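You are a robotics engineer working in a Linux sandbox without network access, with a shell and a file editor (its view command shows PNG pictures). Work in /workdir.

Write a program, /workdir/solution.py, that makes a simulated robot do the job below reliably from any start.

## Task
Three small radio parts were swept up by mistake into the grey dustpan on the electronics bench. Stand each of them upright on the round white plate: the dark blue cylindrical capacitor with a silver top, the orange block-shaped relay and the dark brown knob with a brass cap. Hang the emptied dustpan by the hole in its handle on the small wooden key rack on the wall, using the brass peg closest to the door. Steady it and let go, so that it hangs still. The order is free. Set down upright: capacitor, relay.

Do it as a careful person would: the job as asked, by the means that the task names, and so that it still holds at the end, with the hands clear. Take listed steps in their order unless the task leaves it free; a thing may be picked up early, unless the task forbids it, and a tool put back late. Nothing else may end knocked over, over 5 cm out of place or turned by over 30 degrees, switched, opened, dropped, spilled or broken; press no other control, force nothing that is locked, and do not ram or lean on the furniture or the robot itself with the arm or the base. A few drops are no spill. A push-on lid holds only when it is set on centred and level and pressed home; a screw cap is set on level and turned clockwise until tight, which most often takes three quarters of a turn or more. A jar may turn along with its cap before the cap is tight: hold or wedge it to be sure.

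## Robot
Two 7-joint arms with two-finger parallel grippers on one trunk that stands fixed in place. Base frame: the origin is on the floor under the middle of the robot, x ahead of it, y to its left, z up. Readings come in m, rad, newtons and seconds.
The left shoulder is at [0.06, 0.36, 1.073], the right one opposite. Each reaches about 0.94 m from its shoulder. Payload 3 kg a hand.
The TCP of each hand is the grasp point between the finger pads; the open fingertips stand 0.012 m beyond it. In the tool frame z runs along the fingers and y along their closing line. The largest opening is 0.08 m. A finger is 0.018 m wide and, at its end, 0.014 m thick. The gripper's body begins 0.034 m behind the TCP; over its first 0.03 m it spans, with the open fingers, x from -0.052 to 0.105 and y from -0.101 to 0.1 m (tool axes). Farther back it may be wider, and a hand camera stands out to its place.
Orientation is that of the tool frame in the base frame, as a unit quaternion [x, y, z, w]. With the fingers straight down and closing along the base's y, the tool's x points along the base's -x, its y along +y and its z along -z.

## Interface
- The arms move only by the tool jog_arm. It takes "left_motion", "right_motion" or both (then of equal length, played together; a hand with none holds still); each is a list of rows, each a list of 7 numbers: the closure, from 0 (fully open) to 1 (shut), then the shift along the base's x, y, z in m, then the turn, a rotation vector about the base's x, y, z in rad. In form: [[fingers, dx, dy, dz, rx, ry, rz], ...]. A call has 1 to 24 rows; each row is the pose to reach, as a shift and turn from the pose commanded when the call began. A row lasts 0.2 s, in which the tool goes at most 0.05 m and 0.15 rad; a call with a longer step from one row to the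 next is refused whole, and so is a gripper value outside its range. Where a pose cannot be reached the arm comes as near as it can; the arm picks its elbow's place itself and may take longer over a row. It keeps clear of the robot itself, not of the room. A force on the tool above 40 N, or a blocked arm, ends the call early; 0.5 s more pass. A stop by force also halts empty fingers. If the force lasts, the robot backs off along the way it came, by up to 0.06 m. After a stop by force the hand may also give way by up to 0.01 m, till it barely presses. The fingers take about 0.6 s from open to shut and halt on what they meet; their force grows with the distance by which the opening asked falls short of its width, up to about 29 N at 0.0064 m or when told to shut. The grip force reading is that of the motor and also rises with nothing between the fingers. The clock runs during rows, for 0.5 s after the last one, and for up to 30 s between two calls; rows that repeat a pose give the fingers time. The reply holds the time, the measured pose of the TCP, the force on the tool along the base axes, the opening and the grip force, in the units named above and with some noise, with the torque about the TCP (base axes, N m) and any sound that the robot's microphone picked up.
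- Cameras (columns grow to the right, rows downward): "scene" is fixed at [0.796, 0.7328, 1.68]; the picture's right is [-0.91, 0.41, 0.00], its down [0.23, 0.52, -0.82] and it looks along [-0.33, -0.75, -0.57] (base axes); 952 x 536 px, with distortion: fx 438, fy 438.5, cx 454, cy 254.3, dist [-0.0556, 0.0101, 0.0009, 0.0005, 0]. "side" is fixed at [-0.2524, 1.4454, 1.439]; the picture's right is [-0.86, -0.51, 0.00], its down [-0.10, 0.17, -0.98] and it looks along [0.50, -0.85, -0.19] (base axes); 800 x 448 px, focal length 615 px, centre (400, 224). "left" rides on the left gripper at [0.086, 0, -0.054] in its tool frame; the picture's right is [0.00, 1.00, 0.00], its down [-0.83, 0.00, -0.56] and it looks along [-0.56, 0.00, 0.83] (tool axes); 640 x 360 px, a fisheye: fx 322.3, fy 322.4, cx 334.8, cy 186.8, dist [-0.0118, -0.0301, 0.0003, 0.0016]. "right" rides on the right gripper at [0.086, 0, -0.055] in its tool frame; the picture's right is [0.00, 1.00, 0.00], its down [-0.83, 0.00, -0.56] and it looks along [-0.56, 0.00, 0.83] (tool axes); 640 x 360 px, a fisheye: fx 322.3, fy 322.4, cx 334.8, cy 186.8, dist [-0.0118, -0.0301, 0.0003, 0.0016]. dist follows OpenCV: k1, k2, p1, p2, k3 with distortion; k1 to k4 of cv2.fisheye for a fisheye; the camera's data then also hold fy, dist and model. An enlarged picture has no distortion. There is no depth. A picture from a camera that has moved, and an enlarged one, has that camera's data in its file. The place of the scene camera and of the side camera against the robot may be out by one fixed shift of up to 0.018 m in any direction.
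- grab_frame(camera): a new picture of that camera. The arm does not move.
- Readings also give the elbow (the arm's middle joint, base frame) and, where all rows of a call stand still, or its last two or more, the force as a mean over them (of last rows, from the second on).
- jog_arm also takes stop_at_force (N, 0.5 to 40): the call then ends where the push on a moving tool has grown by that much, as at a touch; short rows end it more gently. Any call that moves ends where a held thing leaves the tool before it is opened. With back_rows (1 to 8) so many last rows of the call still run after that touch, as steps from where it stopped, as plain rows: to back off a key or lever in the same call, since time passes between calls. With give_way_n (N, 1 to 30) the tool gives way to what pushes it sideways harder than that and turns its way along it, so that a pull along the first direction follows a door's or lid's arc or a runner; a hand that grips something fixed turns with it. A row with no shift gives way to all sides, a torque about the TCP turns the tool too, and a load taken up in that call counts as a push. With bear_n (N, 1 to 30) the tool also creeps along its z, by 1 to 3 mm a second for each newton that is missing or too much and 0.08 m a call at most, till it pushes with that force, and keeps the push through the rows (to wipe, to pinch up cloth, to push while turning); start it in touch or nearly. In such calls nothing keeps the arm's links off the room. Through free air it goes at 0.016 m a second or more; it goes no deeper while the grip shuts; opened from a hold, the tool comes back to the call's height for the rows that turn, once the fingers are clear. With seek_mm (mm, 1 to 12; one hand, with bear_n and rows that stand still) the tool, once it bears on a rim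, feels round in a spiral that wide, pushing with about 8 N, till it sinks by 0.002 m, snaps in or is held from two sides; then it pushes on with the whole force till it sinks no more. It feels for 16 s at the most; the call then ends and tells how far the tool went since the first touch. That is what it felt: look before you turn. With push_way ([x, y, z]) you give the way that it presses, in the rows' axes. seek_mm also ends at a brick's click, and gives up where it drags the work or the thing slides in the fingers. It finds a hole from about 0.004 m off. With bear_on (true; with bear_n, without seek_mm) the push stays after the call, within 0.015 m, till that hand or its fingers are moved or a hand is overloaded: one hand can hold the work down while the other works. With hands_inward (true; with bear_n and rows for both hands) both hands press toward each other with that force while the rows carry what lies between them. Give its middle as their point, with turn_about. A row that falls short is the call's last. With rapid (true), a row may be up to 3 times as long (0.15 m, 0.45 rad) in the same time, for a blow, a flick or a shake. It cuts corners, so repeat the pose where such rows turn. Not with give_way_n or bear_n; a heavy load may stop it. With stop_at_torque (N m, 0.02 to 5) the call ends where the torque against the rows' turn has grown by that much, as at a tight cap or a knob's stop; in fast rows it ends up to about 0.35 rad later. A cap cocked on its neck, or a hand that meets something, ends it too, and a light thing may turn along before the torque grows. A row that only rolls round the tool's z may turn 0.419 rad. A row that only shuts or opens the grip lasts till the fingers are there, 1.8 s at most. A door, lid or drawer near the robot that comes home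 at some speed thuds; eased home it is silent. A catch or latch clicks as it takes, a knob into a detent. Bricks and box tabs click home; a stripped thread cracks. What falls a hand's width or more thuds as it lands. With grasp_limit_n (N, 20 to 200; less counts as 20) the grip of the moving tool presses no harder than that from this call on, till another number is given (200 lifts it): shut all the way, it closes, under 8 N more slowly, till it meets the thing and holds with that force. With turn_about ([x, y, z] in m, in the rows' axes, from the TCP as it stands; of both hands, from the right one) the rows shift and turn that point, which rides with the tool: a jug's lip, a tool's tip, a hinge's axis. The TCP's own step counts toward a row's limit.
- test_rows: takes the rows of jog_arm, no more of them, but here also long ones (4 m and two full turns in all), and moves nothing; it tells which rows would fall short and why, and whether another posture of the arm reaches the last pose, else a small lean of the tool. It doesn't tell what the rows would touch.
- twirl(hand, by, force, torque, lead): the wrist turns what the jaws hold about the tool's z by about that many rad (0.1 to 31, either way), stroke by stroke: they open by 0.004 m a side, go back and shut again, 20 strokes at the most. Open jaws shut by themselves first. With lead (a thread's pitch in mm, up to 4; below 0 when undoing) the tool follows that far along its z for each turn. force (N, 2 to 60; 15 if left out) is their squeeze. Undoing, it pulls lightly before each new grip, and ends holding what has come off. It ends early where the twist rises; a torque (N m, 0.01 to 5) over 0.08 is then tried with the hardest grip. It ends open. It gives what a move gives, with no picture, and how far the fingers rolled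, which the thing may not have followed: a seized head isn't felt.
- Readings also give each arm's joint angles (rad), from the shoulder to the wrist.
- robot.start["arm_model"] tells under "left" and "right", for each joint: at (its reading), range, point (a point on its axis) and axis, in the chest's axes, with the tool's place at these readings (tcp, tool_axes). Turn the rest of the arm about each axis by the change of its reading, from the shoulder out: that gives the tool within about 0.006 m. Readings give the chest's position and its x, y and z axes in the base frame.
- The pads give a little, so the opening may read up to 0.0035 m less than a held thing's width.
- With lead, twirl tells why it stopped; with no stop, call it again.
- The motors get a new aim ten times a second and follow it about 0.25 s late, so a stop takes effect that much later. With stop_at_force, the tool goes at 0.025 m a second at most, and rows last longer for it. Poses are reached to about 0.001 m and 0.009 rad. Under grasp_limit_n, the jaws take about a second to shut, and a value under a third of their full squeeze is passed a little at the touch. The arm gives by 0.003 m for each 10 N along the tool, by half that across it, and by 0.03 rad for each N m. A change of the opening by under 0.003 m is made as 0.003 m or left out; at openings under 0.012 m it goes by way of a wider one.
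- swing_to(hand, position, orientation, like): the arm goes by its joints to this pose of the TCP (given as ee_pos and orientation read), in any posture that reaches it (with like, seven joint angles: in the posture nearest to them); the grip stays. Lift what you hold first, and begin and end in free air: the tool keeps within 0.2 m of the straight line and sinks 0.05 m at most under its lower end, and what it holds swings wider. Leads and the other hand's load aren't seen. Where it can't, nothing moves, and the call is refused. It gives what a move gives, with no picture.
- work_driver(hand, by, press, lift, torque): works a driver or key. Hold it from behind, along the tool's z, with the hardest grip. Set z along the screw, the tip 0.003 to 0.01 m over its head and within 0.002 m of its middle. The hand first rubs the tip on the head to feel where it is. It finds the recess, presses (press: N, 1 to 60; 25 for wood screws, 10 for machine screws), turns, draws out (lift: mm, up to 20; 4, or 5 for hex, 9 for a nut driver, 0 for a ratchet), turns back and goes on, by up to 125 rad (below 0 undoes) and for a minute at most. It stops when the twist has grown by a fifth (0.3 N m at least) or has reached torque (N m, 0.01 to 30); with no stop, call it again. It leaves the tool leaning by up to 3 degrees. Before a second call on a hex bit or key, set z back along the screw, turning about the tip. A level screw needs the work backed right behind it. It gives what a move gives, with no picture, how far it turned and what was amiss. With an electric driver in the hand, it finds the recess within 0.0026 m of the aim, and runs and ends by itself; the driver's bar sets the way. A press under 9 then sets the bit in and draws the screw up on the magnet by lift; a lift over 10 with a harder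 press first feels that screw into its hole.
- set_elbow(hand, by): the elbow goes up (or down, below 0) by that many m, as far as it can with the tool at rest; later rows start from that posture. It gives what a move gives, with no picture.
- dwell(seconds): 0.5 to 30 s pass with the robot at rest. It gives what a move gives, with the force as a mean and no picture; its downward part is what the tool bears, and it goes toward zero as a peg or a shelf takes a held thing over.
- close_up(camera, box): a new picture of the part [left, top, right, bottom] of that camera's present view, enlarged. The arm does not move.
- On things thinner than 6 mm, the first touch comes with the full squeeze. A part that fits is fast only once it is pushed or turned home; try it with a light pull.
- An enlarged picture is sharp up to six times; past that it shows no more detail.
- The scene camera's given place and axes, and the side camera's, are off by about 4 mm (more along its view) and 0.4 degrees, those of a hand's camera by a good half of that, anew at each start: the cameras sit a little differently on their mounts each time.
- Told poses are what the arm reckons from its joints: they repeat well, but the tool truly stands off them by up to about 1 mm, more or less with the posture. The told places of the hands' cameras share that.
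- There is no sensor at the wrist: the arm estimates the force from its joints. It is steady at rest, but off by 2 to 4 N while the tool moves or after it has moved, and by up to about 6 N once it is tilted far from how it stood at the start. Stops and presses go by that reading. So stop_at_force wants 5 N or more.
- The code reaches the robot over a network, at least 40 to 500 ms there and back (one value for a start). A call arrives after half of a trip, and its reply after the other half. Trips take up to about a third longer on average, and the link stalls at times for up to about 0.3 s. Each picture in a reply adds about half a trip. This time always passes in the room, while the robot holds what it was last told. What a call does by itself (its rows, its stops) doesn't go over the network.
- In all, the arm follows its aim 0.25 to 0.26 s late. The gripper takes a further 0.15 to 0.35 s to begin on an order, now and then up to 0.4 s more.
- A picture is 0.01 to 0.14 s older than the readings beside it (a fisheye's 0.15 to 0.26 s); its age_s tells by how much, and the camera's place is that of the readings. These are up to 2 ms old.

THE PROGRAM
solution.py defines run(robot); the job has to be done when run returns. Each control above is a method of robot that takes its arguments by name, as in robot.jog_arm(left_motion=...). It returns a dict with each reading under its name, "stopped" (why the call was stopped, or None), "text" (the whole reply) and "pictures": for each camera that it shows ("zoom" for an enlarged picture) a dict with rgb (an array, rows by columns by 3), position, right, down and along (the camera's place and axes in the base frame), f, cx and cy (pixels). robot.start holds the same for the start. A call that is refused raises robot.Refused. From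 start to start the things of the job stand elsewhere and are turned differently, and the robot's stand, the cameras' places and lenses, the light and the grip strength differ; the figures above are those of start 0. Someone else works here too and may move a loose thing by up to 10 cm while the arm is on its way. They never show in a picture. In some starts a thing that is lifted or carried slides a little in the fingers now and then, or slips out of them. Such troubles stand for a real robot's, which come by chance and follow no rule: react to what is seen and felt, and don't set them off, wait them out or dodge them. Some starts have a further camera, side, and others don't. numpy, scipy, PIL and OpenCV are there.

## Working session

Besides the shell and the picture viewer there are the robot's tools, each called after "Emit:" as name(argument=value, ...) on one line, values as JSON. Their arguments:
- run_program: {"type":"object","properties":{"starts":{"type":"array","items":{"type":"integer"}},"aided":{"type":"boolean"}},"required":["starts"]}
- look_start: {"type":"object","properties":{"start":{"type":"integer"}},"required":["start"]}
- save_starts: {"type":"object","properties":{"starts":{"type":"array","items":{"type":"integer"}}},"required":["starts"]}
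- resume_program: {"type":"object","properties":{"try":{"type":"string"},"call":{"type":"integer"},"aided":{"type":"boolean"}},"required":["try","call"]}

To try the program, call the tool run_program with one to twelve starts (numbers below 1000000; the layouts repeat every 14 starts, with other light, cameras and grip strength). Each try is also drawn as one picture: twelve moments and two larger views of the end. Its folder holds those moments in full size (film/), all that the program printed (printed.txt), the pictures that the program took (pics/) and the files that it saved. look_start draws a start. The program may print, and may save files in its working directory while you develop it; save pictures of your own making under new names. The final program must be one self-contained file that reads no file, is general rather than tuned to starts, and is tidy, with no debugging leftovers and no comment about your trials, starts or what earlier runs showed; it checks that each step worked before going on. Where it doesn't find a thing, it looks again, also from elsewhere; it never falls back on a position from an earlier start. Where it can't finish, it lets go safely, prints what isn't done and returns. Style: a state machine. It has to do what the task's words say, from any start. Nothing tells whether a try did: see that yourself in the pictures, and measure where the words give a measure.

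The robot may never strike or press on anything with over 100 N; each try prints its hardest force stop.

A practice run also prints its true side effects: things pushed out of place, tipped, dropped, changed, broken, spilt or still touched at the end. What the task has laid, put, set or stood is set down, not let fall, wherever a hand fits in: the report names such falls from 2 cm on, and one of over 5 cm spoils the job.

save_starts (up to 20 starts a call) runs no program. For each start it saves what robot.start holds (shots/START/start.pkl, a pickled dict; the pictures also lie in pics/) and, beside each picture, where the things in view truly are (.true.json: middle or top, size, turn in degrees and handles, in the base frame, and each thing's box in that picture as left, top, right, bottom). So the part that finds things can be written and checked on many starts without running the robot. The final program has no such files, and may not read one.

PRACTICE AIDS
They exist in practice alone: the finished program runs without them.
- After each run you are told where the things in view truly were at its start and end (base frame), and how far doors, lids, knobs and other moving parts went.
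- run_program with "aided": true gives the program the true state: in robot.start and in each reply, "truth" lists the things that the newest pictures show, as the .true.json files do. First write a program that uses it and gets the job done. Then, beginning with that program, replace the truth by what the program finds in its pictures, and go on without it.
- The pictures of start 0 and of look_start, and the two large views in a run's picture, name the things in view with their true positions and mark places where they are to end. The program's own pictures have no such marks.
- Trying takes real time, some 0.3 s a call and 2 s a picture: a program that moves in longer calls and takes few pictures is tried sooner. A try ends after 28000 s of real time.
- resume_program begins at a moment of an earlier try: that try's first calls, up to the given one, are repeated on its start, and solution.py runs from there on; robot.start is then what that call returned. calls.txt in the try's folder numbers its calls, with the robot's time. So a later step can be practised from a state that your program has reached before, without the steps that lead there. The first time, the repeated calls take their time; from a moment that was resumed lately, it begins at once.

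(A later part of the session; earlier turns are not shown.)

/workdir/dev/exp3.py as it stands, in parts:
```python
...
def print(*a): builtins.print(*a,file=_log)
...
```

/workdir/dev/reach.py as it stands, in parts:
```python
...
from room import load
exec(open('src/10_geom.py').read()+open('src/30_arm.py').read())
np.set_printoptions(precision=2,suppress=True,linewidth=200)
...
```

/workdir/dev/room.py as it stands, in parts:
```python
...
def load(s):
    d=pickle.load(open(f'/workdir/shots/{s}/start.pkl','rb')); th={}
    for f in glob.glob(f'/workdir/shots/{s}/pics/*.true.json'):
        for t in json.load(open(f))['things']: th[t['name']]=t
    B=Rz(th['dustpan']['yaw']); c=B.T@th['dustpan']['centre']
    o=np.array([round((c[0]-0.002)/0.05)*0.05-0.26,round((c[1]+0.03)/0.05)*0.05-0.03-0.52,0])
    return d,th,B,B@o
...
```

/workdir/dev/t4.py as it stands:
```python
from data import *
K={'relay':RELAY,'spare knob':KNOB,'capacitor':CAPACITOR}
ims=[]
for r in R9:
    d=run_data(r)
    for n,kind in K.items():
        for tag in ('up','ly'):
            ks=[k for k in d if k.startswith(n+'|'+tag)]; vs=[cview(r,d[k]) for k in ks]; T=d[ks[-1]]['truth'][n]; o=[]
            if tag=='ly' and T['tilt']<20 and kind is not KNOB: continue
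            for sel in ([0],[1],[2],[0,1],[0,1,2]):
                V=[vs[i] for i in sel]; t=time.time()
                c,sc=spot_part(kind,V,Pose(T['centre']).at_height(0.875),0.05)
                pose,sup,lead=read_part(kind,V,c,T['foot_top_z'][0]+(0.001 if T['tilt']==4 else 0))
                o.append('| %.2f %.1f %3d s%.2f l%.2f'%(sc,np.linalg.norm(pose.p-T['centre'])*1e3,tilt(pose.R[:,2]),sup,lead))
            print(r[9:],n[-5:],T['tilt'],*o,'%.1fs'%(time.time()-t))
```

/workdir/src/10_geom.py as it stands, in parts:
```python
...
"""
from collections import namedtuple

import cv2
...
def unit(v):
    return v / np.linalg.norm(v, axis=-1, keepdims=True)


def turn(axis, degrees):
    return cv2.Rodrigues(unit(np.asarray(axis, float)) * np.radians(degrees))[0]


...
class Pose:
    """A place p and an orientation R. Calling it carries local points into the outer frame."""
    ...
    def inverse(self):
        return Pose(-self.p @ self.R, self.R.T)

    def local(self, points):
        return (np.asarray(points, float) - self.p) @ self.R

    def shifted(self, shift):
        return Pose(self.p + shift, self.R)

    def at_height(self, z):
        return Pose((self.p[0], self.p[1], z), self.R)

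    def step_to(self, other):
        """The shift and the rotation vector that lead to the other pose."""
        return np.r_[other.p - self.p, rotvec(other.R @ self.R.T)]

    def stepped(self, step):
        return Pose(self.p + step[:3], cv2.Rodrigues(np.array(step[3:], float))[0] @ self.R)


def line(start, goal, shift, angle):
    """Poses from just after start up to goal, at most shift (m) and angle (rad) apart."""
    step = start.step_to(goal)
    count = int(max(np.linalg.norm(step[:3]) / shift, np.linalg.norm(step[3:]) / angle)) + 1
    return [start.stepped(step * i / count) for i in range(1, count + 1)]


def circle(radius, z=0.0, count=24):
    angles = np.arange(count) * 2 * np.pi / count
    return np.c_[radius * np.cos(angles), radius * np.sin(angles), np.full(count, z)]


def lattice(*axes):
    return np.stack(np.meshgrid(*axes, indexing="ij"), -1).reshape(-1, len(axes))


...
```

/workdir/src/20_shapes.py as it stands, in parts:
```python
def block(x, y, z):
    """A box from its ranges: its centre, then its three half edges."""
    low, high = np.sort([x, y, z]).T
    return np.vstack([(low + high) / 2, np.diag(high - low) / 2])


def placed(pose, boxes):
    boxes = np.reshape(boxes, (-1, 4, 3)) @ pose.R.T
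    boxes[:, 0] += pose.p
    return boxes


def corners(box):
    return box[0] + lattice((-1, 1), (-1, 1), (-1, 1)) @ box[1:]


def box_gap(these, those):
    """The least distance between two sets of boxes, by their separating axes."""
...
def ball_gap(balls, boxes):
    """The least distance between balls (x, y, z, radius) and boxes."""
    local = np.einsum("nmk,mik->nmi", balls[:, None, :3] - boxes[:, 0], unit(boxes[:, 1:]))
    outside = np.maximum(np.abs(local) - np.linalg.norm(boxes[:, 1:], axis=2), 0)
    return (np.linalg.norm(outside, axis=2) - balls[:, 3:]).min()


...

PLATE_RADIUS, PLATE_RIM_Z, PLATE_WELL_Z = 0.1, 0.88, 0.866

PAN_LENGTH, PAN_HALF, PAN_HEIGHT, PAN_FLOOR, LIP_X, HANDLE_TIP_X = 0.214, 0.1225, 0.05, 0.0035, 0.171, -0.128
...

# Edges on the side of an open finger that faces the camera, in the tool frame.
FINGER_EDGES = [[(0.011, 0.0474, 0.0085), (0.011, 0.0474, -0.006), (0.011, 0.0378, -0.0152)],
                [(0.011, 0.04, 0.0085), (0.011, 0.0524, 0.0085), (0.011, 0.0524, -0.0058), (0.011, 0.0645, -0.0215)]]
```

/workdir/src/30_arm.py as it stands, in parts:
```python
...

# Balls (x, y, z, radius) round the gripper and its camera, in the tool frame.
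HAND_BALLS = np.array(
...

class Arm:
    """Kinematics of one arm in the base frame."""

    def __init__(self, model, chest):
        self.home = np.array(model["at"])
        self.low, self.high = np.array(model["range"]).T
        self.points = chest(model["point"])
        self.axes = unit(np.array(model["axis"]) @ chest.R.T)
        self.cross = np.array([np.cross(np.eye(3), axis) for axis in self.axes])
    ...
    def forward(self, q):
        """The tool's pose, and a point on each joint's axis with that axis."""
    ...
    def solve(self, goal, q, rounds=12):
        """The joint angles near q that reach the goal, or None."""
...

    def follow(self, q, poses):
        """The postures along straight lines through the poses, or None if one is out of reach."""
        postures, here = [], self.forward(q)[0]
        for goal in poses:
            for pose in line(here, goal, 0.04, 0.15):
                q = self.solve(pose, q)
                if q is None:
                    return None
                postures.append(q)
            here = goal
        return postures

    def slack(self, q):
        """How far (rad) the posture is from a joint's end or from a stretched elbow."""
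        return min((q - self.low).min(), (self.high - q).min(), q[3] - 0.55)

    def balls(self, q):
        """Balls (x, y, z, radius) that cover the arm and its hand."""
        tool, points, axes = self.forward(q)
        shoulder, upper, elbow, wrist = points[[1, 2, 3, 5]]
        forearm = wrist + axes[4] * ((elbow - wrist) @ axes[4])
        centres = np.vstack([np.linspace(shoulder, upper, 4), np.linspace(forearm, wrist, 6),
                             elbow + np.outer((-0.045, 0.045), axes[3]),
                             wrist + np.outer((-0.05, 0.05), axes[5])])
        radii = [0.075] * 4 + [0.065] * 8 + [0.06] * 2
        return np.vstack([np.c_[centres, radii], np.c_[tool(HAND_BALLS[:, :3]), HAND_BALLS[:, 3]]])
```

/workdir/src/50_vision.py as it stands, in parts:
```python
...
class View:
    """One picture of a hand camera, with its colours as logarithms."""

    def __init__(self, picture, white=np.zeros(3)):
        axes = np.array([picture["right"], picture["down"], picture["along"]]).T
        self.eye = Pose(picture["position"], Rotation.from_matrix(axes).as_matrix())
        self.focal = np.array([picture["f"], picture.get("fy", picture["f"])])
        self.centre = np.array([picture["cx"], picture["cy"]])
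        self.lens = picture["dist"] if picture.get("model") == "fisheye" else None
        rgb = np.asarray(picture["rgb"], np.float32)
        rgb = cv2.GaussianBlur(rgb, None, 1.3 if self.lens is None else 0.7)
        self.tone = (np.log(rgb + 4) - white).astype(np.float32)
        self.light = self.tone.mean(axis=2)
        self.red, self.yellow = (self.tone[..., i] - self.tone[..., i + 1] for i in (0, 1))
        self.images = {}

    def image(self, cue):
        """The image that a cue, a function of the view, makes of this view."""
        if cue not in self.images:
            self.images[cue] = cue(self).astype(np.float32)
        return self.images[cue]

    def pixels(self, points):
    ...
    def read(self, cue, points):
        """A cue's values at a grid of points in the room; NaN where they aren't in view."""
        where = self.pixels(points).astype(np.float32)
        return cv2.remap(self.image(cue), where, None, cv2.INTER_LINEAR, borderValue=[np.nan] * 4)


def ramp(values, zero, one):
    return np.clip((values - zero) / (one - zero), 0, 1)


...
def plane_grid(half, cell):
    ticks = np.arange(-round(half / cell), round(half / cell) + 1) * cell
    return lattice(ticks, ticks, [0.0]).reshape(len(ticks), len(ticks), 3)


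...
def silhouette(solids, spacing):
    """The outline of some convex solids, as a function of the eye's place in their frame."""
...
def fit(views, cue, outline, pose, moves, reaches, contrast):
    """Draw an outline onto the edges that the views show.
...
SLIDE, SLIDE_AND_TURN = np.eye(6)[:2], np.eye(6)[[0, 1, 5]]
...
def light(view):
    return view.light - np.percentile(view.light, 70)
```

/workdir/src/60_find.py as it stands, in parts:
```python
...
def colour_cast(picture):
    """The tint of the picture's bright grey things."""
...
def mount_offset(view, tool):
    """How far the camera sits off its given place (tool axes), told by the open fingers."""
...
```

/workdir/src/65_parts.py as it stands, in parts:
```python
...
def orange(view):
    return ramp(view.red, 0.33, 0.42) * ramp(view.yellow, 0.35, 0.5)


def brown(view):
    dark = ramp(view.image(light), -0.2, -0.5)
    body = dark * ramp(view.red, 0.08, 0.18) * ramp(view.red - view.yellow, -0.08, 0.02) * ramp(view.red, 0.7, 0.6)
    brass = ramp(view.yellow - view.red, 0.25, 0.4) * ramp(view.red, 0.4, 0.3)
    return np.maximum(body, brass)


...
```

View /workdir/view/a.png

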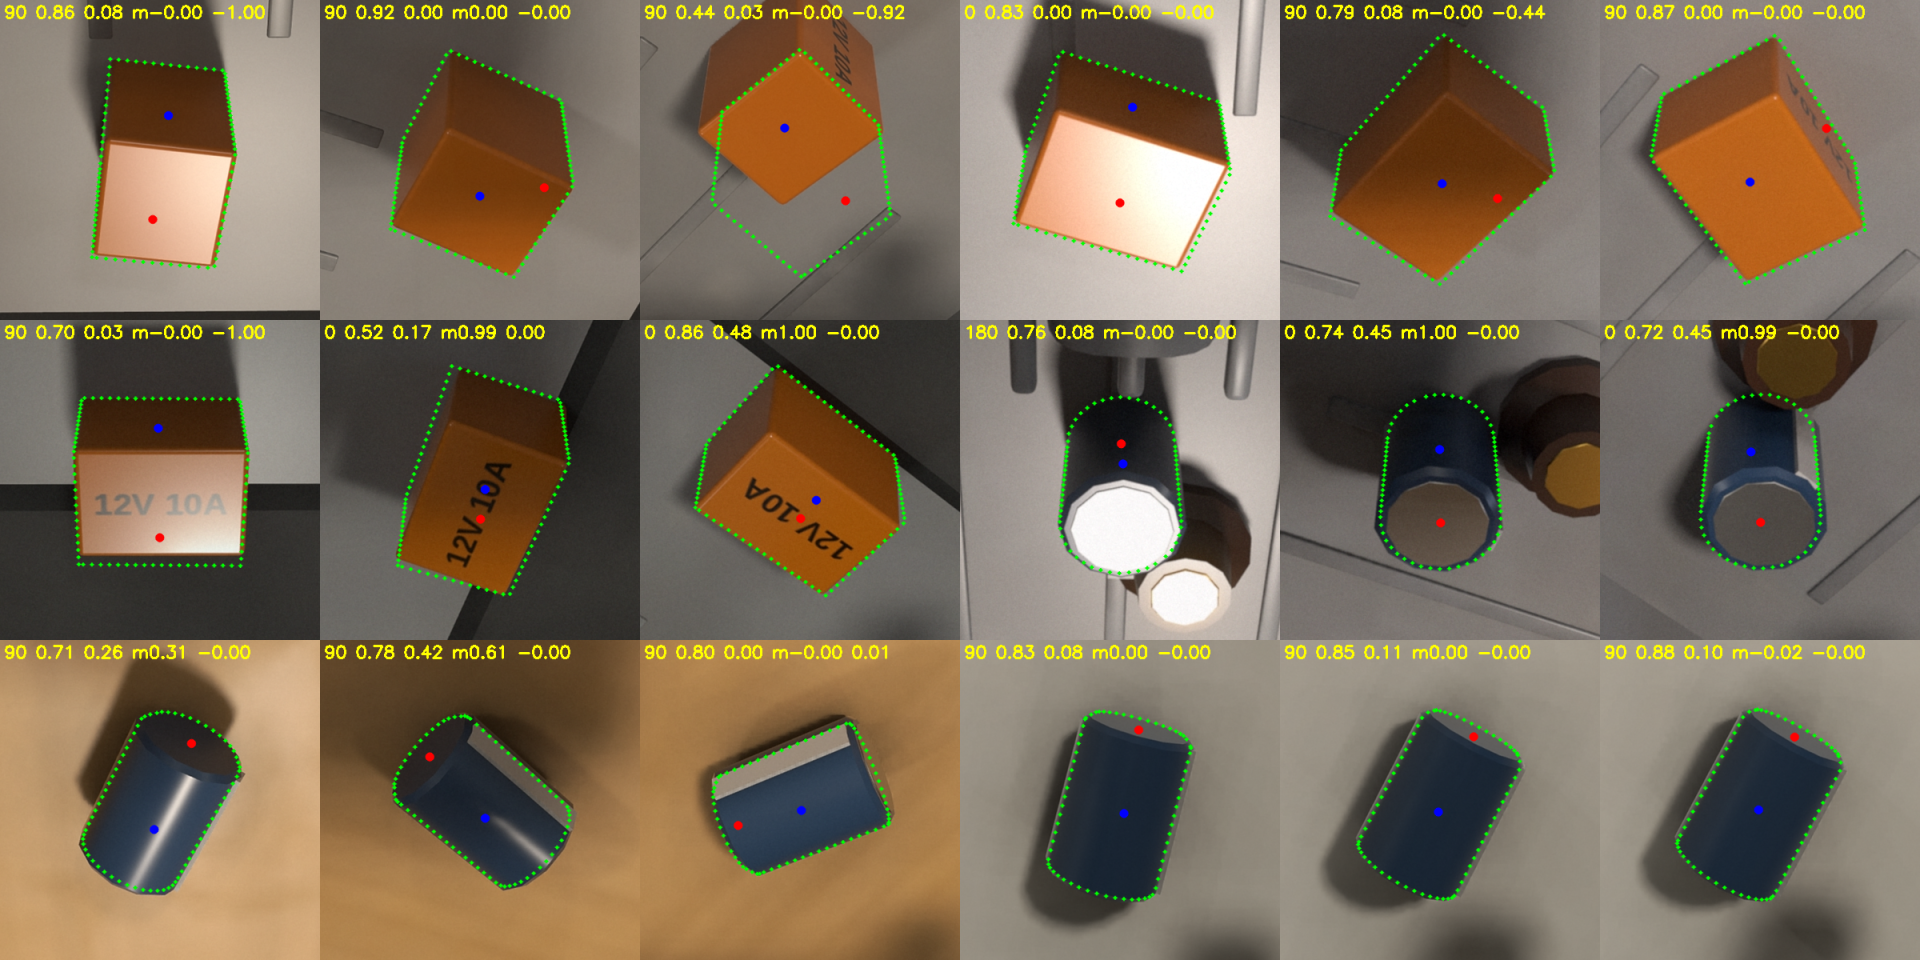

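```bash
cd /workdir; python - <<'E'
s=open('src/65_parts.py').read()
s=s[:s.index('def brown')]+'''def brass(view):
    return ramp(view.yellow - view.red, 0.25, 0.4) * ramp(view.red, 0.4, 0.3)


def rusty(view):
    return ramp(view.red, 0.08, 0.18) * ramp(view.red - view.yellow, -0.07, 0.02) * ramp(view.red, 0.7, 0.6)


def brown(view):
    return np.maximum(rusty(view) * ramp(light(view), -0.2, -0.5) * (1 - orange(view)), brass(view))


def warm(view):
    return np.maximum.reduce([rusty(view), orange(view), brass(view)])


# A part's frame lies in its middle, with z up when it stands upright. Its colour tells it from
# the other parts, its body from the ground; rests are the ways in which it can lie.
Kind = namedtuple("Kind", "name colour body solids rests")
CAPACITOR = Kind("capacitor", blue, blue,
                 [np.r_[circle(0.0095, -0.0125), circle(0.0095, 0.0115), circle(0.0082, 0.013)]],
                 [turn(X, 0), turn(X, 90), turn(X, 180)])
RELAY = Kind("relay", orange, warm,
             [lattice((-0.0139, 0.0139), (-0.0099, 0.0099), (-0.0109, 0.0109))],
             [turn(X, 0), turn(X, 90), turn(Y, 90), turn(X, 180)])
KNOB = Kind("knob", brown, warm,
            [np.r_[circle(0.0128, -0.008), circle(0.0128, -0.006)], np.r_[circle(0.008, -0.006), circle(0.008, 0.0075)]],
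            [turn(X, 0), turn(X, 110), turn(X, 180)])


def spot_part(kind, views, frame, half, allowed=lambda points: 1):
    """The place on a level plane where the views show a spot of the part's colour, or None."""
    grid = frame(plane_grid(half, 0.002))
    seen = np.array([view.read(kind.colour, grid) for view in views])
    colour = (np.nansum(seen, axis=0) / np.maximum(np.isfinite(seen).sum(axis=0), 1)).astype(np.float32)
    scores = (cv2.GaussianBlur(colour, None, 4) - 1.5 * cv2.GaussianBlur(colour, None, 12)) * allowed(grid)
    log('   spot', kind.name, grid.reshape(-1, 3)[scores.argmax()], round(scores.max(), 2))  #DBG
    return grid.reshape(-1, 3)[scores.argmax()] if scores.max() > 0.06 else None


def end_face(kind, view, pose, end):
    """Whether the top (end 1) or bottom (-1) face bears the top's mark: -1 to 1, 0 if unseen."""
    facing = ramp(end * pose.R[:, 2] @ unit(view.eye.p - pose.p), 0.2, 0.45)
    size = (0.01, 0.0045, 0) if kind is RELAY else (0.004, 0.004, 0)
    patch = pose(plane_grid(1, 0.05) * size + end * kind.solids[-1][:, 2].max() * Z)
    shade = view.read(light, patch)
    if kind is KNOB or np.isnan(shade).any():
        return 0.0
    if kind is RELAY:
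        strokes = cv2.morphologyEx(shade, cv2.MORPH_CLOSE, np.ones((13, 25))) - shade > 0.15
        printed = ramp(strokes.mean(), 0.03, 0.12)
        return facing * (printed - (1 - printed) * view.read(orange, patch).mean())
    across = Pose(pose.p, view.eye.R)(plane_grid(0.012, 0.001))
    sleeve = view.read(tone, across)[view.read(blue, across) > 0.5]
    brighter = np.median(view.read(tone, patch)[..., 0]) - np.median(sleeve[:, 0]) if len(sleeve) else 0
    silver = ramp(brighter, 0.15, 0.45) * (1 - view.read(blue, patch).mean())
    glare = ramp(np.median(shade), 0.2, 0.4)
    return facing * (1 - glare) * (2 * silver - 1)


def refit_part(kind, views, pose):
    outline = silhouette(kind.solids, 0.0015)
    moves = SLIDE if kind is not RELAY and abs(pose.R[2, 2]) > 0.99 else SLIDE_AND_TURN
    pose = fit(views, kind.body, outline, pose, moves, (0.01, 0.006), 0.5)[0]
    return fit(views, tone, outline, pose, moves, (0.004, 0.0025, 0.002, 0.002), 0.25)


def read_part(kind, views, place, floor):
    """The likeliest pose of a part that rests near the place, its support and its lead over others."""
    found = []
    for rest in kind.rests:
        middle = (*place[:2], floor - (np.vstack(kind.solids) @ rest[2]).min())
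        span = 360 if abs(rest[2, 2]) < 0.99 else 180 if kind is RELAY else 1
        for yaw in range(0, span, 30):
            pose, support = refit_part(kind, views, Pose(middle, turn(Z, yaw) @ rest))
            marks = sum(end_face(kind, view, pose, 1) - max(0, end_face(kind, view, pose, -1)) for view in views)
            found.append((support + 0.4 * np.clip(marks, -1, 1), support, pose))
    score, support, pose = max(found, key=lambda entry: entry[0])
    rival = max(entry[0] for entry in found if entry[2].R[:, 2] @ pose.R[:, 2] < 0.8)
    return pose, support, score - rival
'''
open('src/65_parts.py','w').write(s)

s=open('src/50_vision.py').read()
s=s.replace('''        self.images = {}
''','''        self.hidden = np.zeros(self.light.shape, np.uint8)
        self.images = {}

    def hide(self, boxes):
        """Leave out what the boxes cover."""
        for box in boxes:
            hull = cv2.convexHull(np.int32(self.pixels(corners(box))))
            cv2.fillConvexPoly(self.hidden, hull, 1)
            cv2.polylines(self.hidden, [hull], True, 1, int(self.focal[0] / 25))
''').replace('''            self.images[cue] = cue(self).astype(np.float32)
''','''            self.images[cue] = cue(self).astype(np.float32)
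            self.images[cue][self.hidden > 0] = np.nan
''').replace('white=np.zeros(3)','cast=0').replace('- white)','- cast)')
open('src/50_vision.py','w').write(s)

s=open('src/30_arm.py').read()
a=s.index('# Balls (x, y'); b=s.index('class Arm')
s=s[:a]+'''HAND_BOXES = np.array([
    block((-0.021, 0.021), (-0.101, 0.101), (-0.05, -0.034)),    # body
    block((-0.032, 0.032), (-0.104, 0.104), (-0.105, -0.05)),
    block((-0.053, -0.03), (-0.045, 0.045), (-0.085, -0.048)),   # box on its back
    block((0.075, 0.107), (-0.016, 0.016), (-0.085, -0.052)),    # camera
    block((0.03, 0.1), (-0.025, 0.025), (-0.125, -0.075)),       # camera's bracket
])


def finger_boxes(opening):
    inner = opening / 2
    return np.array([block((-half, half), (side * inner, side * (inner + thickness)), heights)
                     for half, thickness, heights in ((0.009, 0.015, (-0.01, 0.012)), (0.011, 0.026, (-0.034, -0.01)))
                     for side in (1, -1)])


'''+s[b:]
a=s.index('    def follow'); b=s.index('    def slack')
s=s[:a]+s[b:]
s=s[:s.index('        centres = np.vstack([np.linspace(shoulder')]+'''        centres = np.vstack([np.linspace(shoulder, upper, 4), np.linspace(forearm, wrist, 6),
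                             elbow + np.outer((-0.045, 0.045), axes[3]),
                             wrist + np.outer((-0.05, 0.05), axes[5]),
                             tool([(0, 0, -0.125), (0, 0, -0.18), (0, 0, -0.235), (0.045, 0, -0.125)])])
        return np.c_[centres, [0.075] * 4 + [0.065] * 8 + [0.06] * 2 + [0.052] * 3 + [0.04]]
'''
s=s.replace('cover the arm and its hand','cover the arm as far as the hand')
open('src/30_arm.py','w').write(s)

s=open('src/20_shapes.py').read()
s=s.replace('''PLATE_RADIUS, PLATE_RIM_Z, PLATE_WELL_Z = 0.1, 0.88, 0.866
''','''# The plate's frame lies in the middle of its rim.
PLATE_RADIUS, WELL_RADIUS, PLATE_RIM_Z, PLATE_WELL_Z = 0.1, 0.068, 0.88, 0.866
PLATE_BOXES = np.vstack([placed(Pose(R=turn(Z, yaw)), [
    block((WELL_RADIUS, PLATE_RADIUS), (-0.027, 0.027), (-0.02, 0)),
    block((0, WELL_RADIUS), (-0.02, 0.02), (-0.02, PLATE_WELL_Z - PLATE_RIM_Z))]) for yaw in range(0, 360, 30)])
''').replace('''
# Edges on the side''','''PAN_BOXES = np.vstack([
    [block((0, PAN_LENGTH), (-PAN_HALF, PAN_HALF), (0, PAN_FLOOR)),
     block((0, 0.016), (-PAN_HALF, PAN_HALF), (0, PAN_HEIGHT)),
     block((-0.03, 0.012), (-0.012, 0.012), (0.03, 0.058)),
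     block((HANDLE_TIP_X, -0.03), (-0.012, 0.012), (0.033, 0.064))],
    *(placed(Pose((0, y, 0)), block((0, 0.05), (-0.002, 0.002), (0, PAN_HEIGHT))) for y in (-0.121, 0.121)),
    *(placed(Pose((0.05, y, PAN_HEIGHT), turn(Y, 16)), block((0, 0.16), (-0.002, 0.002), (-0.006, 0)))
      for y in (-0.121, 0.121))])

# Edges on the side''')
open('src/20_shapes.py','w').write(s)
s=open('src/10_geom.py').read()
s=s.replace('from collections import namedtuple\n','from collections import Counter, namedtuple\nfrom itertools import islice, product\n')
open('src/10_geom.py','w').write(s)
E
rm src/40_rig.py
cat > src/70_rig.py <<'E'


# ---------------------------------------------------------------- the robot

class Trouble(Exception):
    """A step didn't work; the state machine decides what follows."""


class Hand:
    """One arm with its gripper and camera. Its ways are checked against the rig's obstacles."""

    OPENING = 0.08

    def __init__(self, rig, name):
        self.rig, self.name = rig, name
        start = rig.robot.start
        self.arm = Arm(start["arm_model"][name], Pose(start["chest position"], np.array(start["chest axes"]).T))
        self.closure = 0.0
        self.load = np.zeros((0, 4, 3))
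        self.cast, self.offset, self.offset_support = colour_cast(start["pictures"][name]), np.zeros(3), 0.6
        self.calibrate(start["pictures"][name])
        self.finder = self.view(start["pictures"][name])
        self.finder.eye = self.pose.inverse() * self.finder.eye

    def reading(self, what):
        return np.array(self.rig.reading[f"{self.name}_{what}"])

    @property
    def pose(self):
        return Pose(self.reading("ee_pos"), Rotation.from_quat(self.reading("orientation")).as_matrix())

    @property
    def joints(self):
        return self.reading("joint angles")

    @property
    def width(self):
        return float(self.reading("gripper_width"))

    @property
    def other(self):
        return self.rig.left if self is self.rig.right else self.rig.right

    def calibrate(self, picture):
        offset, support = mount_offset(View(picture), self.pose)
        log('calibrate', self.name, offset * 1e3, round(support, 2))  #DBG
        if support > self.offset_support:
            self.offset, self.offset_support = offset, support

    def view(self, picture):
        view = View(picture, self.cast)
        view.eye = view.eye.shifted(self.pose.R @ self.offset)
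        view.hide(placed(self.pose, finger_boxes(self.width)))
        keep(self, picture)  #DBG
        return view

    def look(self):
        picture = self.rig.robot.grab_frame(camera=self.name)["pictures"][self.name]
        if self.offset_support < 0.75 and self.closure == 0:
            self.calibrate(picture)
        return self.view(picture)

    def zoom(self, point, radius):
        """An enlarged view of what lies within the radius (m) of the point."""
        point, size = self.pose.local(point), np.array(self.finder.light.shape[::-1])
        half = np.clip(self.finder.focal[0] * radius / np.linalg.norm(point - self.finder.eye.p), 40, size[1] / 2 - 1)
        middle = np.clip(self.finder.pixels(point), half, size - half)
        box = [int(edge) for edge in (*(middle - half), *(middle + half))]
        return self.view(self.rig.robot.close_up(camera=self.name, box=box)["pictures"]["zoom"])

    def aimed(self, point, distance, orientation):
        """The tool's pose from which the camera looks straight at the point."""
        return Pose(point - orientation @ self.finder.eye(distance * Z), orientation)

    def jog(self, steps, **options):
        rows = [[self.closure, *map(float, step)] for step in steps]
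        self.rig.reading = self.rig.robot.jog_arm(**{self.name + "_motion": rows}, **options)
        return self.rig.reading["stopped"]

    def fingers(self, opening):
        closure = float(np.clip(1 - opening / self.OPENING, 0, 1))
        if closure != self.closure:
            self.closure = closure
            self.jog(np.zeros((5, 6)))

    def move(self, *goals, pace=1.0):
        """Go through the poses on straight lines, easing in and out."""
        path = [self.pose]
        for goal in goals:
            path += line(path[-1], goal, 0.0044 * pace, 0.013 * pace)
        for piece in np.array_split(np.arange(1, len(path)), (len(path) - 2) // 140 + 1):
            rows = int(np.ceil(len(piece) * np.pi / 20))
            eased = (1 - np.cos(np.arange(1, rows + 1) * np.pi / rows)) / 2
            start = piece[0] - 1
            steps = [path[start].step_to(path[start + round(part * len(piece))]) for part in eased]
            stopped = self.jog(steps + steps[-1:])
            if stopped:
                raise Trouble(f"the {self.name} hand was stopped: {stopped}")
        miss = self.pose.step_to(goals[-1])
        if np.linalg.norm(miss[:3]) > 0.008 or np.linalg.norm(miss[3:]) > 0.08:
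            raise Trouble(f"the {self.name} hand fell short of its goal")

    def creep(self, shift, row, force):
        """Go slowly along the shift until something pushes back. Returns why it stopped, or None."""
        rows = int(np.ceil(np.linalg.norm(shift) / row))
        for piece in np.array_split(np.arange(rows), (rows - 1) // 24 + 1):
            steps = np.outer(np.arange(1, len(piece) + 1) / rows, np.r_[shift, 0, 0, 0])
            stopped = self.jog(steps, stop_at_force=force)
            if stopped:
                return stopped
        return None

    def gap(self, pose, opening, ignore=None):
        """How far the hand at that pose stays from all obstacles but the one to ignore."""
        return box_gap(placed(pose, np.vstack([HAND_BOXES, finger_boxes(opening)])), self.rig.boxes(ignore))

    def clearance(self, q, links_only=False):
        """How far the arm, with its hand and load, stays from the obstacles and the other arm."""
        other = self.other
        boxes = np.vstack([self.rig.boxes(), placed(other.pose, HAND_BOXES)])
        mine, theirs = self.arm.balls(q), other.arm.balls(other.joints)
        apart = np.linalg.norm(mine[:, None, :3] - theirs[:, :3], axis=2) - mine[:, 3:] - theirs[:, 3]
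        links = min(ball_gap(mine, boxes), apart.min() - 0.02)
        if links_only:
            return links
        hand = placed(self.arm.forward(q)[0], np.vstack([HAND_BOXES, finger_boxes(self.width), self.load]))
        return min(links, box_gap(hand, boxes), ball_gap(np.vstack([theirs, mine[:12]]), hand))

    def trace(self, q, poses, room, links_only=False):
        """The posture after straight lines through the poses; None if they leave less room than that."""
        postures, here = [], self.arm.forward(q)[0]
        for goal in poses:
            for pose in line(here, goal, 0.025, 0.12):
                q = self.arm.solve(pose, q)
                if q is None:
                    return None
                postures.append(q)
            here = goal
        free = all(self.clearance(posture, links_only) >= room for posture in postures[::-1])
        return q if free and self.arm.slack(q) > 0.05 else None

    def ways(self, goal, count):
        """Paths to the goal: the straight one, two arches, then random detours."""
        start, random = self.pose, self.rig.random
        yield [goal]
        for top in max(start.p[2], goal.p[2]) + np.array([0, 0.06]):
            yield [start.at_height(top), goal.at_height(top), goal]
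        for attempt in range(count):
            shift, turning = np.split(start.step_to(goal), 2)
            if attempt % 2 and np.linalg.norm(turning) > 1.6:
                turning = (turning - 2 * np.pi * unit(turning)) / 2
            else:
                turning = turning * random.uniform(0, 1)
            shift = shift * random.uniform(0.2, 0.8) + random.normal(0, 0.04 + 0.1 * attempt / count, 3)
            yield [start.stepped(np.r_[shift, turning]), goal]

    def travel(self, options, room=0.012, pace=1.0):
        """Each option is a list of poses. Go to the first pose of the first option that can be
        reached and followed to its end, and return that option's index."""
        room = min(room, self.clearance(self.joints) - 0.002)
        for detours in (0, 300 // max(len(options), 3)):
            for index, (goal, *further) in enumerate(options):
                for path in self.ways(goal, detours):
                    q = self.trace(self.joints, path, room)
                    if q is not None and self.trace(q, further, 0.008, links_only=True) is not None:
                        log('   travel', self.name, index, len(options), detours, len(path), round(room, 3))  #DBG
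                        self.move(*path, pace=pace)
                        return index
        raise Trouble(f"the {self.name} hand has no free way")


class Rig:
    """The robot with its newest reading, and the boxes that its arms keep clear of."""

    def __init__(self, robot):
        self.robot, self.reading = robot, robot.start
        self.random = np.random.default_rng(0)
        self.obstacles = {}
        self.left, self.right = Hand(self, "left"), Hand(self, "right")

    def boxes(self, ignore=None):
        return np.vstack([boxes for name, boxes in self.obstacles.items() if name != ignore])

    def wait(self, seconds):
        self.reading = self.robot.dwell(seconds=seconds)
E
cat > dev/data.py.new <<'E'
E
sed -i 's/^from mont import mont$/from mont import mont\nlog=keep=lambda *a:None/' dev/data.py; rm dev/data.py.new
sed -i 's/c,sc=spot_part(kind,V,Pose(T\[.centre.\]).at_height(0.875),0.05)/c=spot_part(kind,V,Pose(T["centre"]).at_height(0.875),0.05);sc=0/; s/| %.2f %.1f/| %d %.1f/; s/for sel in (\[0\],\[1\],\[2\],\[0,1\],\[0,1,2\])/for sel in ([0],[1],[2],[0,1,2])/' dev/t4.py; python dev/t4.py | grep -v knob; grep -h moved runs/006_start{8,10}/*.txt | head -30; python - <<'E'
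import pickle
d=pickle.load(open('/workdir/runs/006_start10/out.pkl','rb'))
for k in d: print(k,d[k]['truth']['dustpan']['centre'],d[k]['truth']['dustpan']['yaw'],d[k]['truth']['dustpan']['tilt'],end='; ')
E
```

```text
1 relay 4 | 0 4.2   0 s0.34 l0.01 | 0 0.4   0 s0.60 l0.25 | 0 0.4   0 s0.89 l0.48 | 0 0.4   0 s0.73 l0.55 0.8s
1 relay 90 | 0 0.9  90 s0.82 l0.11 | 0 0.6  90 s0.88 l0.00 | 0 0.2  90 s0.88 l0.56 | 0 0.4  90 s0.79 l0.56 0.7s
1 citor 0 | 0 0.7   0 s0.82 l0.00 | 0 1.4   0 s0.91 l0.75 | 0 1.0   0 s0.89 l0.75 | 0 0.9   0 s0.78 l0.47 0.3s
2 relay 4 | 0 2.4   0 s0.35 l0.04 | 0 0.5   0 s0.56 l0.12 | 0 0.8   0 s0.86 l0.49 | 0 0.7   0 s0.64 l0.35 0.7s
2 relay 90 | 0 1.3  90 s0.89 l0.00 | 0 4.5  90 s0.77 l0.12 | 0 5.0  90 s0.80 l0.12 | 0 0.7  90 s0.63 l0.00 0.7s
2 citor 0 | 0 0.6   0 s0.79 l0.01 | 0 0.5   0 s0.86 l0.68 | 0 0.8   0 s0.86 l0.70 | 0 0.5   0 s0.79 l0.57 0.3s
2 citor 90 | 0 0.7  90 s0.92 l0.35 | 0 0.6  90 s0.81 l0.01 | 0 0.5  90 s0.70 l0.55 | 0 0.6  90 s0.81 l0.48 0.3s
11 relay 4 | 0 4.7   0 s0.35 l0.01 | 0 0.3   0 s0.59 l0.16 | 0 1.2   0 s0.89 l0.48 | 0 1.0   0 s0.68 l0.26 0.7s
11 citor 0 | 0 0.6   0 s0.79 l0.00 | 0 0.8   0 s0.92 l0.76 | 0 0.8   0 s0.90 l0.78 | 0 0.7   0 s0.84 l0.66 0.3s
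12 relay 4 | 0 2.0   0 s0.39 l0.02 | 0 0.6   0 s0.64 l0.27 | 0 0.3   0 s0.91 l0.48 | 0 0.1   0 s0.71 l0.40 0.7s
12 relay 90 | 0 8.4  90 s0.44 l0.00 | 0 0.8  90 s0.88 l0.05 | 0 0.7  90 s0.93 l0.05 | 0 0.7  90 s0.81 l0.10 0.8s
12 citor 0 | 0 0.9   0 s0.84 l0.03 | 0 1.3   0 s0.90 l0.62 | 0 1.5   0 s0.86 l0.64 | 0 0.5   0 s0.66 l0.37 0.3s
12 citor 90 | 0 2.5  90 s0.92 l0.35 | 0 2.0  90 s0.93 l0.06 | 0 1.5  90 s0.83 l0.50 | 0 2.0  90 s0.71 l0.53 0.3s
15 relay 4 | 0 0.5   0 s0.75 l0.02 | 0 0.5   0 s0.66 l0.30 | 0 0.2   0 s0.91 l0.49 | 0 0.2   0 s0.72 l0.46 0.7s
15 relay 90 | 0 0.2  90 s0.87 l0.08 | 0 0.2  90 s0.95 l0.00 | 0 0.1  90 s0.97 l0.46 | 0 0.1  90 s0.93 l0.57 0.7s
15 citor 0 | 0 1.8 180 s0.82 l0.00 | 0 1.0   0 s0.91 l0.69 | 0 1.1   0 s0.89 l0.76 | 0 0.9   0 s0.84 l0.78 0.3s
15 citor 90 | 0 4.0  90 s0.98 l0.39 | 0 4.2  90 s0.95 l0.23 | 0 4.7  90 s0.77 l0.02 | 0 5.5  90 s0.28 l0.05 0.3s
19 relay 4 | 0 3.0   0 s0.33 l0.00 | 0 1.0   0 s0.60 l0.26 | 0 0.9   0 s0.87 l0.49 | 0 0.9   0 s0.68 l0.42 0.7s
19 citor 0 | 0 0.7   0 s0.78 l0.03 | 0 0.7   0 s0.90 l0.74 | 0 0.9   0 s0.90 l0.72 | 0 0.6   0 s0.77 l0.58 0.3s
19 citor 90 | 0 2.9  90 s0.67 l0.12 | 0 1.5  90 s0.79 l0.01 | 0 1.6  90 s0.86 l0.04 | 0 1.7  90 s0.76 l0.04 0.3s
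      moved capacitor [0.515, 0.262, 0.941] 135.0 1
      moved capacitor [0.705, -0.003, 0.94] 135.0 1
      moved capacitor [0.704, -0.004, 0.879] 135.0 0
      moved spare knob [0.617, 0.277, 0.872] 138.0 0
      moved relay [0.6, 0.345, 0.942] 135.0 4
      moved relay [0.646, 0.007, 0.941] 135.0 4
      moved relay [0.645, 0.008, 0.878] 135.0 5
      moved spare knob [0.611, 0.271, 0.872] 138.0 0
      moved dustpan [0.512, 0.256, 0.892] 45.0 0
      moved capacitor [0.444, 0.261, 0.941] 135.0 1
      moved capacitor [0.646, -0.016, 0.941] 135.0 1
      moved capacitor [0.647, -0.016, 0.879] 135.0 0
      moved spare knob [0.474, 0.318, 0.936] 136.0 0
      moved spare knob [0.638, 0.043, 0.936] 135.0 1
      moved spare knob [0.638, 0.044, 0.874] 135.0 0
      moved relay [0.479, 0.479, 0.875] 137.0 0
      moved dustpan [0.396, 0.404, 0.892] 47.0 0
      moved relay [0.479, 0.479, 0.939] 135.0 1
      moved relay [0.588, -0.007, 0.94] 134.0 1
      moved relay [0.588, -0.006, 0.877] 134.0 1
      moved dustpan [0.392, 0.4, 0.945] 47.0 11
      moved dustpan [0.509, -0.227, 1.196] 133.0 89
      moved dustpan [0.578, -0.24, 1.184] 132.0 89
      moved dustpan [0.603, -0.263, 1.176] 132.0 89
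survey [0.447, 0.263, 0.892] 45.0 0; surveyz [0.447, 0.263, 0.892] 45.0 0; capacitor hover [0.447, 0.263, 0.892] 45.0 0; capacitor over [0.447, 0.263, 0.892] 45.0 0; capacitor placed [0.447, 0.263, 0.892] 45.0 0; spare knob hover [0.447, 0.263, 0.892] 45.0 0; spare knob over [0.447, 0.263, 0.892] 45.0 0; spare knob placed [0.447, 0.263, 0.892] 45.0 0; relay hover [0.396, 0.404, 0.892] 47.0 0; relay over [0.396, 0.404, 0.892] 47.0 0; relay placed [0.396, 0.404, 0.892] 47.0 0; rack0 [0.396, 0.404, 0.892] 47.0 0; rackz0 [0.396, 0.404, 0.892] 47.0 0; rack1 [0.396, 0.404, 0.892] 47.0 0; rackz1 [0.396, 0.404, 0.892] 47.0 0; handle [0.396, 0.404, 0.892] 47.0 0; handlez [0.396, 0.404, 0.892] 47.0 0; pre [0.396, 0.404, 0.892] 47.0 0; held0 [0.396, 0.403, 0.892] 47.0 0; held1 [0.392, 0.4, 0.945] 47.0 11; held2 [0.509, -0.226, 1.196] 132.0 89; peg1 [0.509, -0.226, 1.196] 132.0 89; held3 [0.578, -0.24, 1.184] 132.0 89; peg2 [0.578, -0.24, 1.184] 132.0 89; held4 [0.603, -0.263, 1.176] 131.0 89; peg3 [0.603, -0.263, 1.176] 132.0 89; scene [0.603, -0.263, 1.176] 131.0 89; 
```

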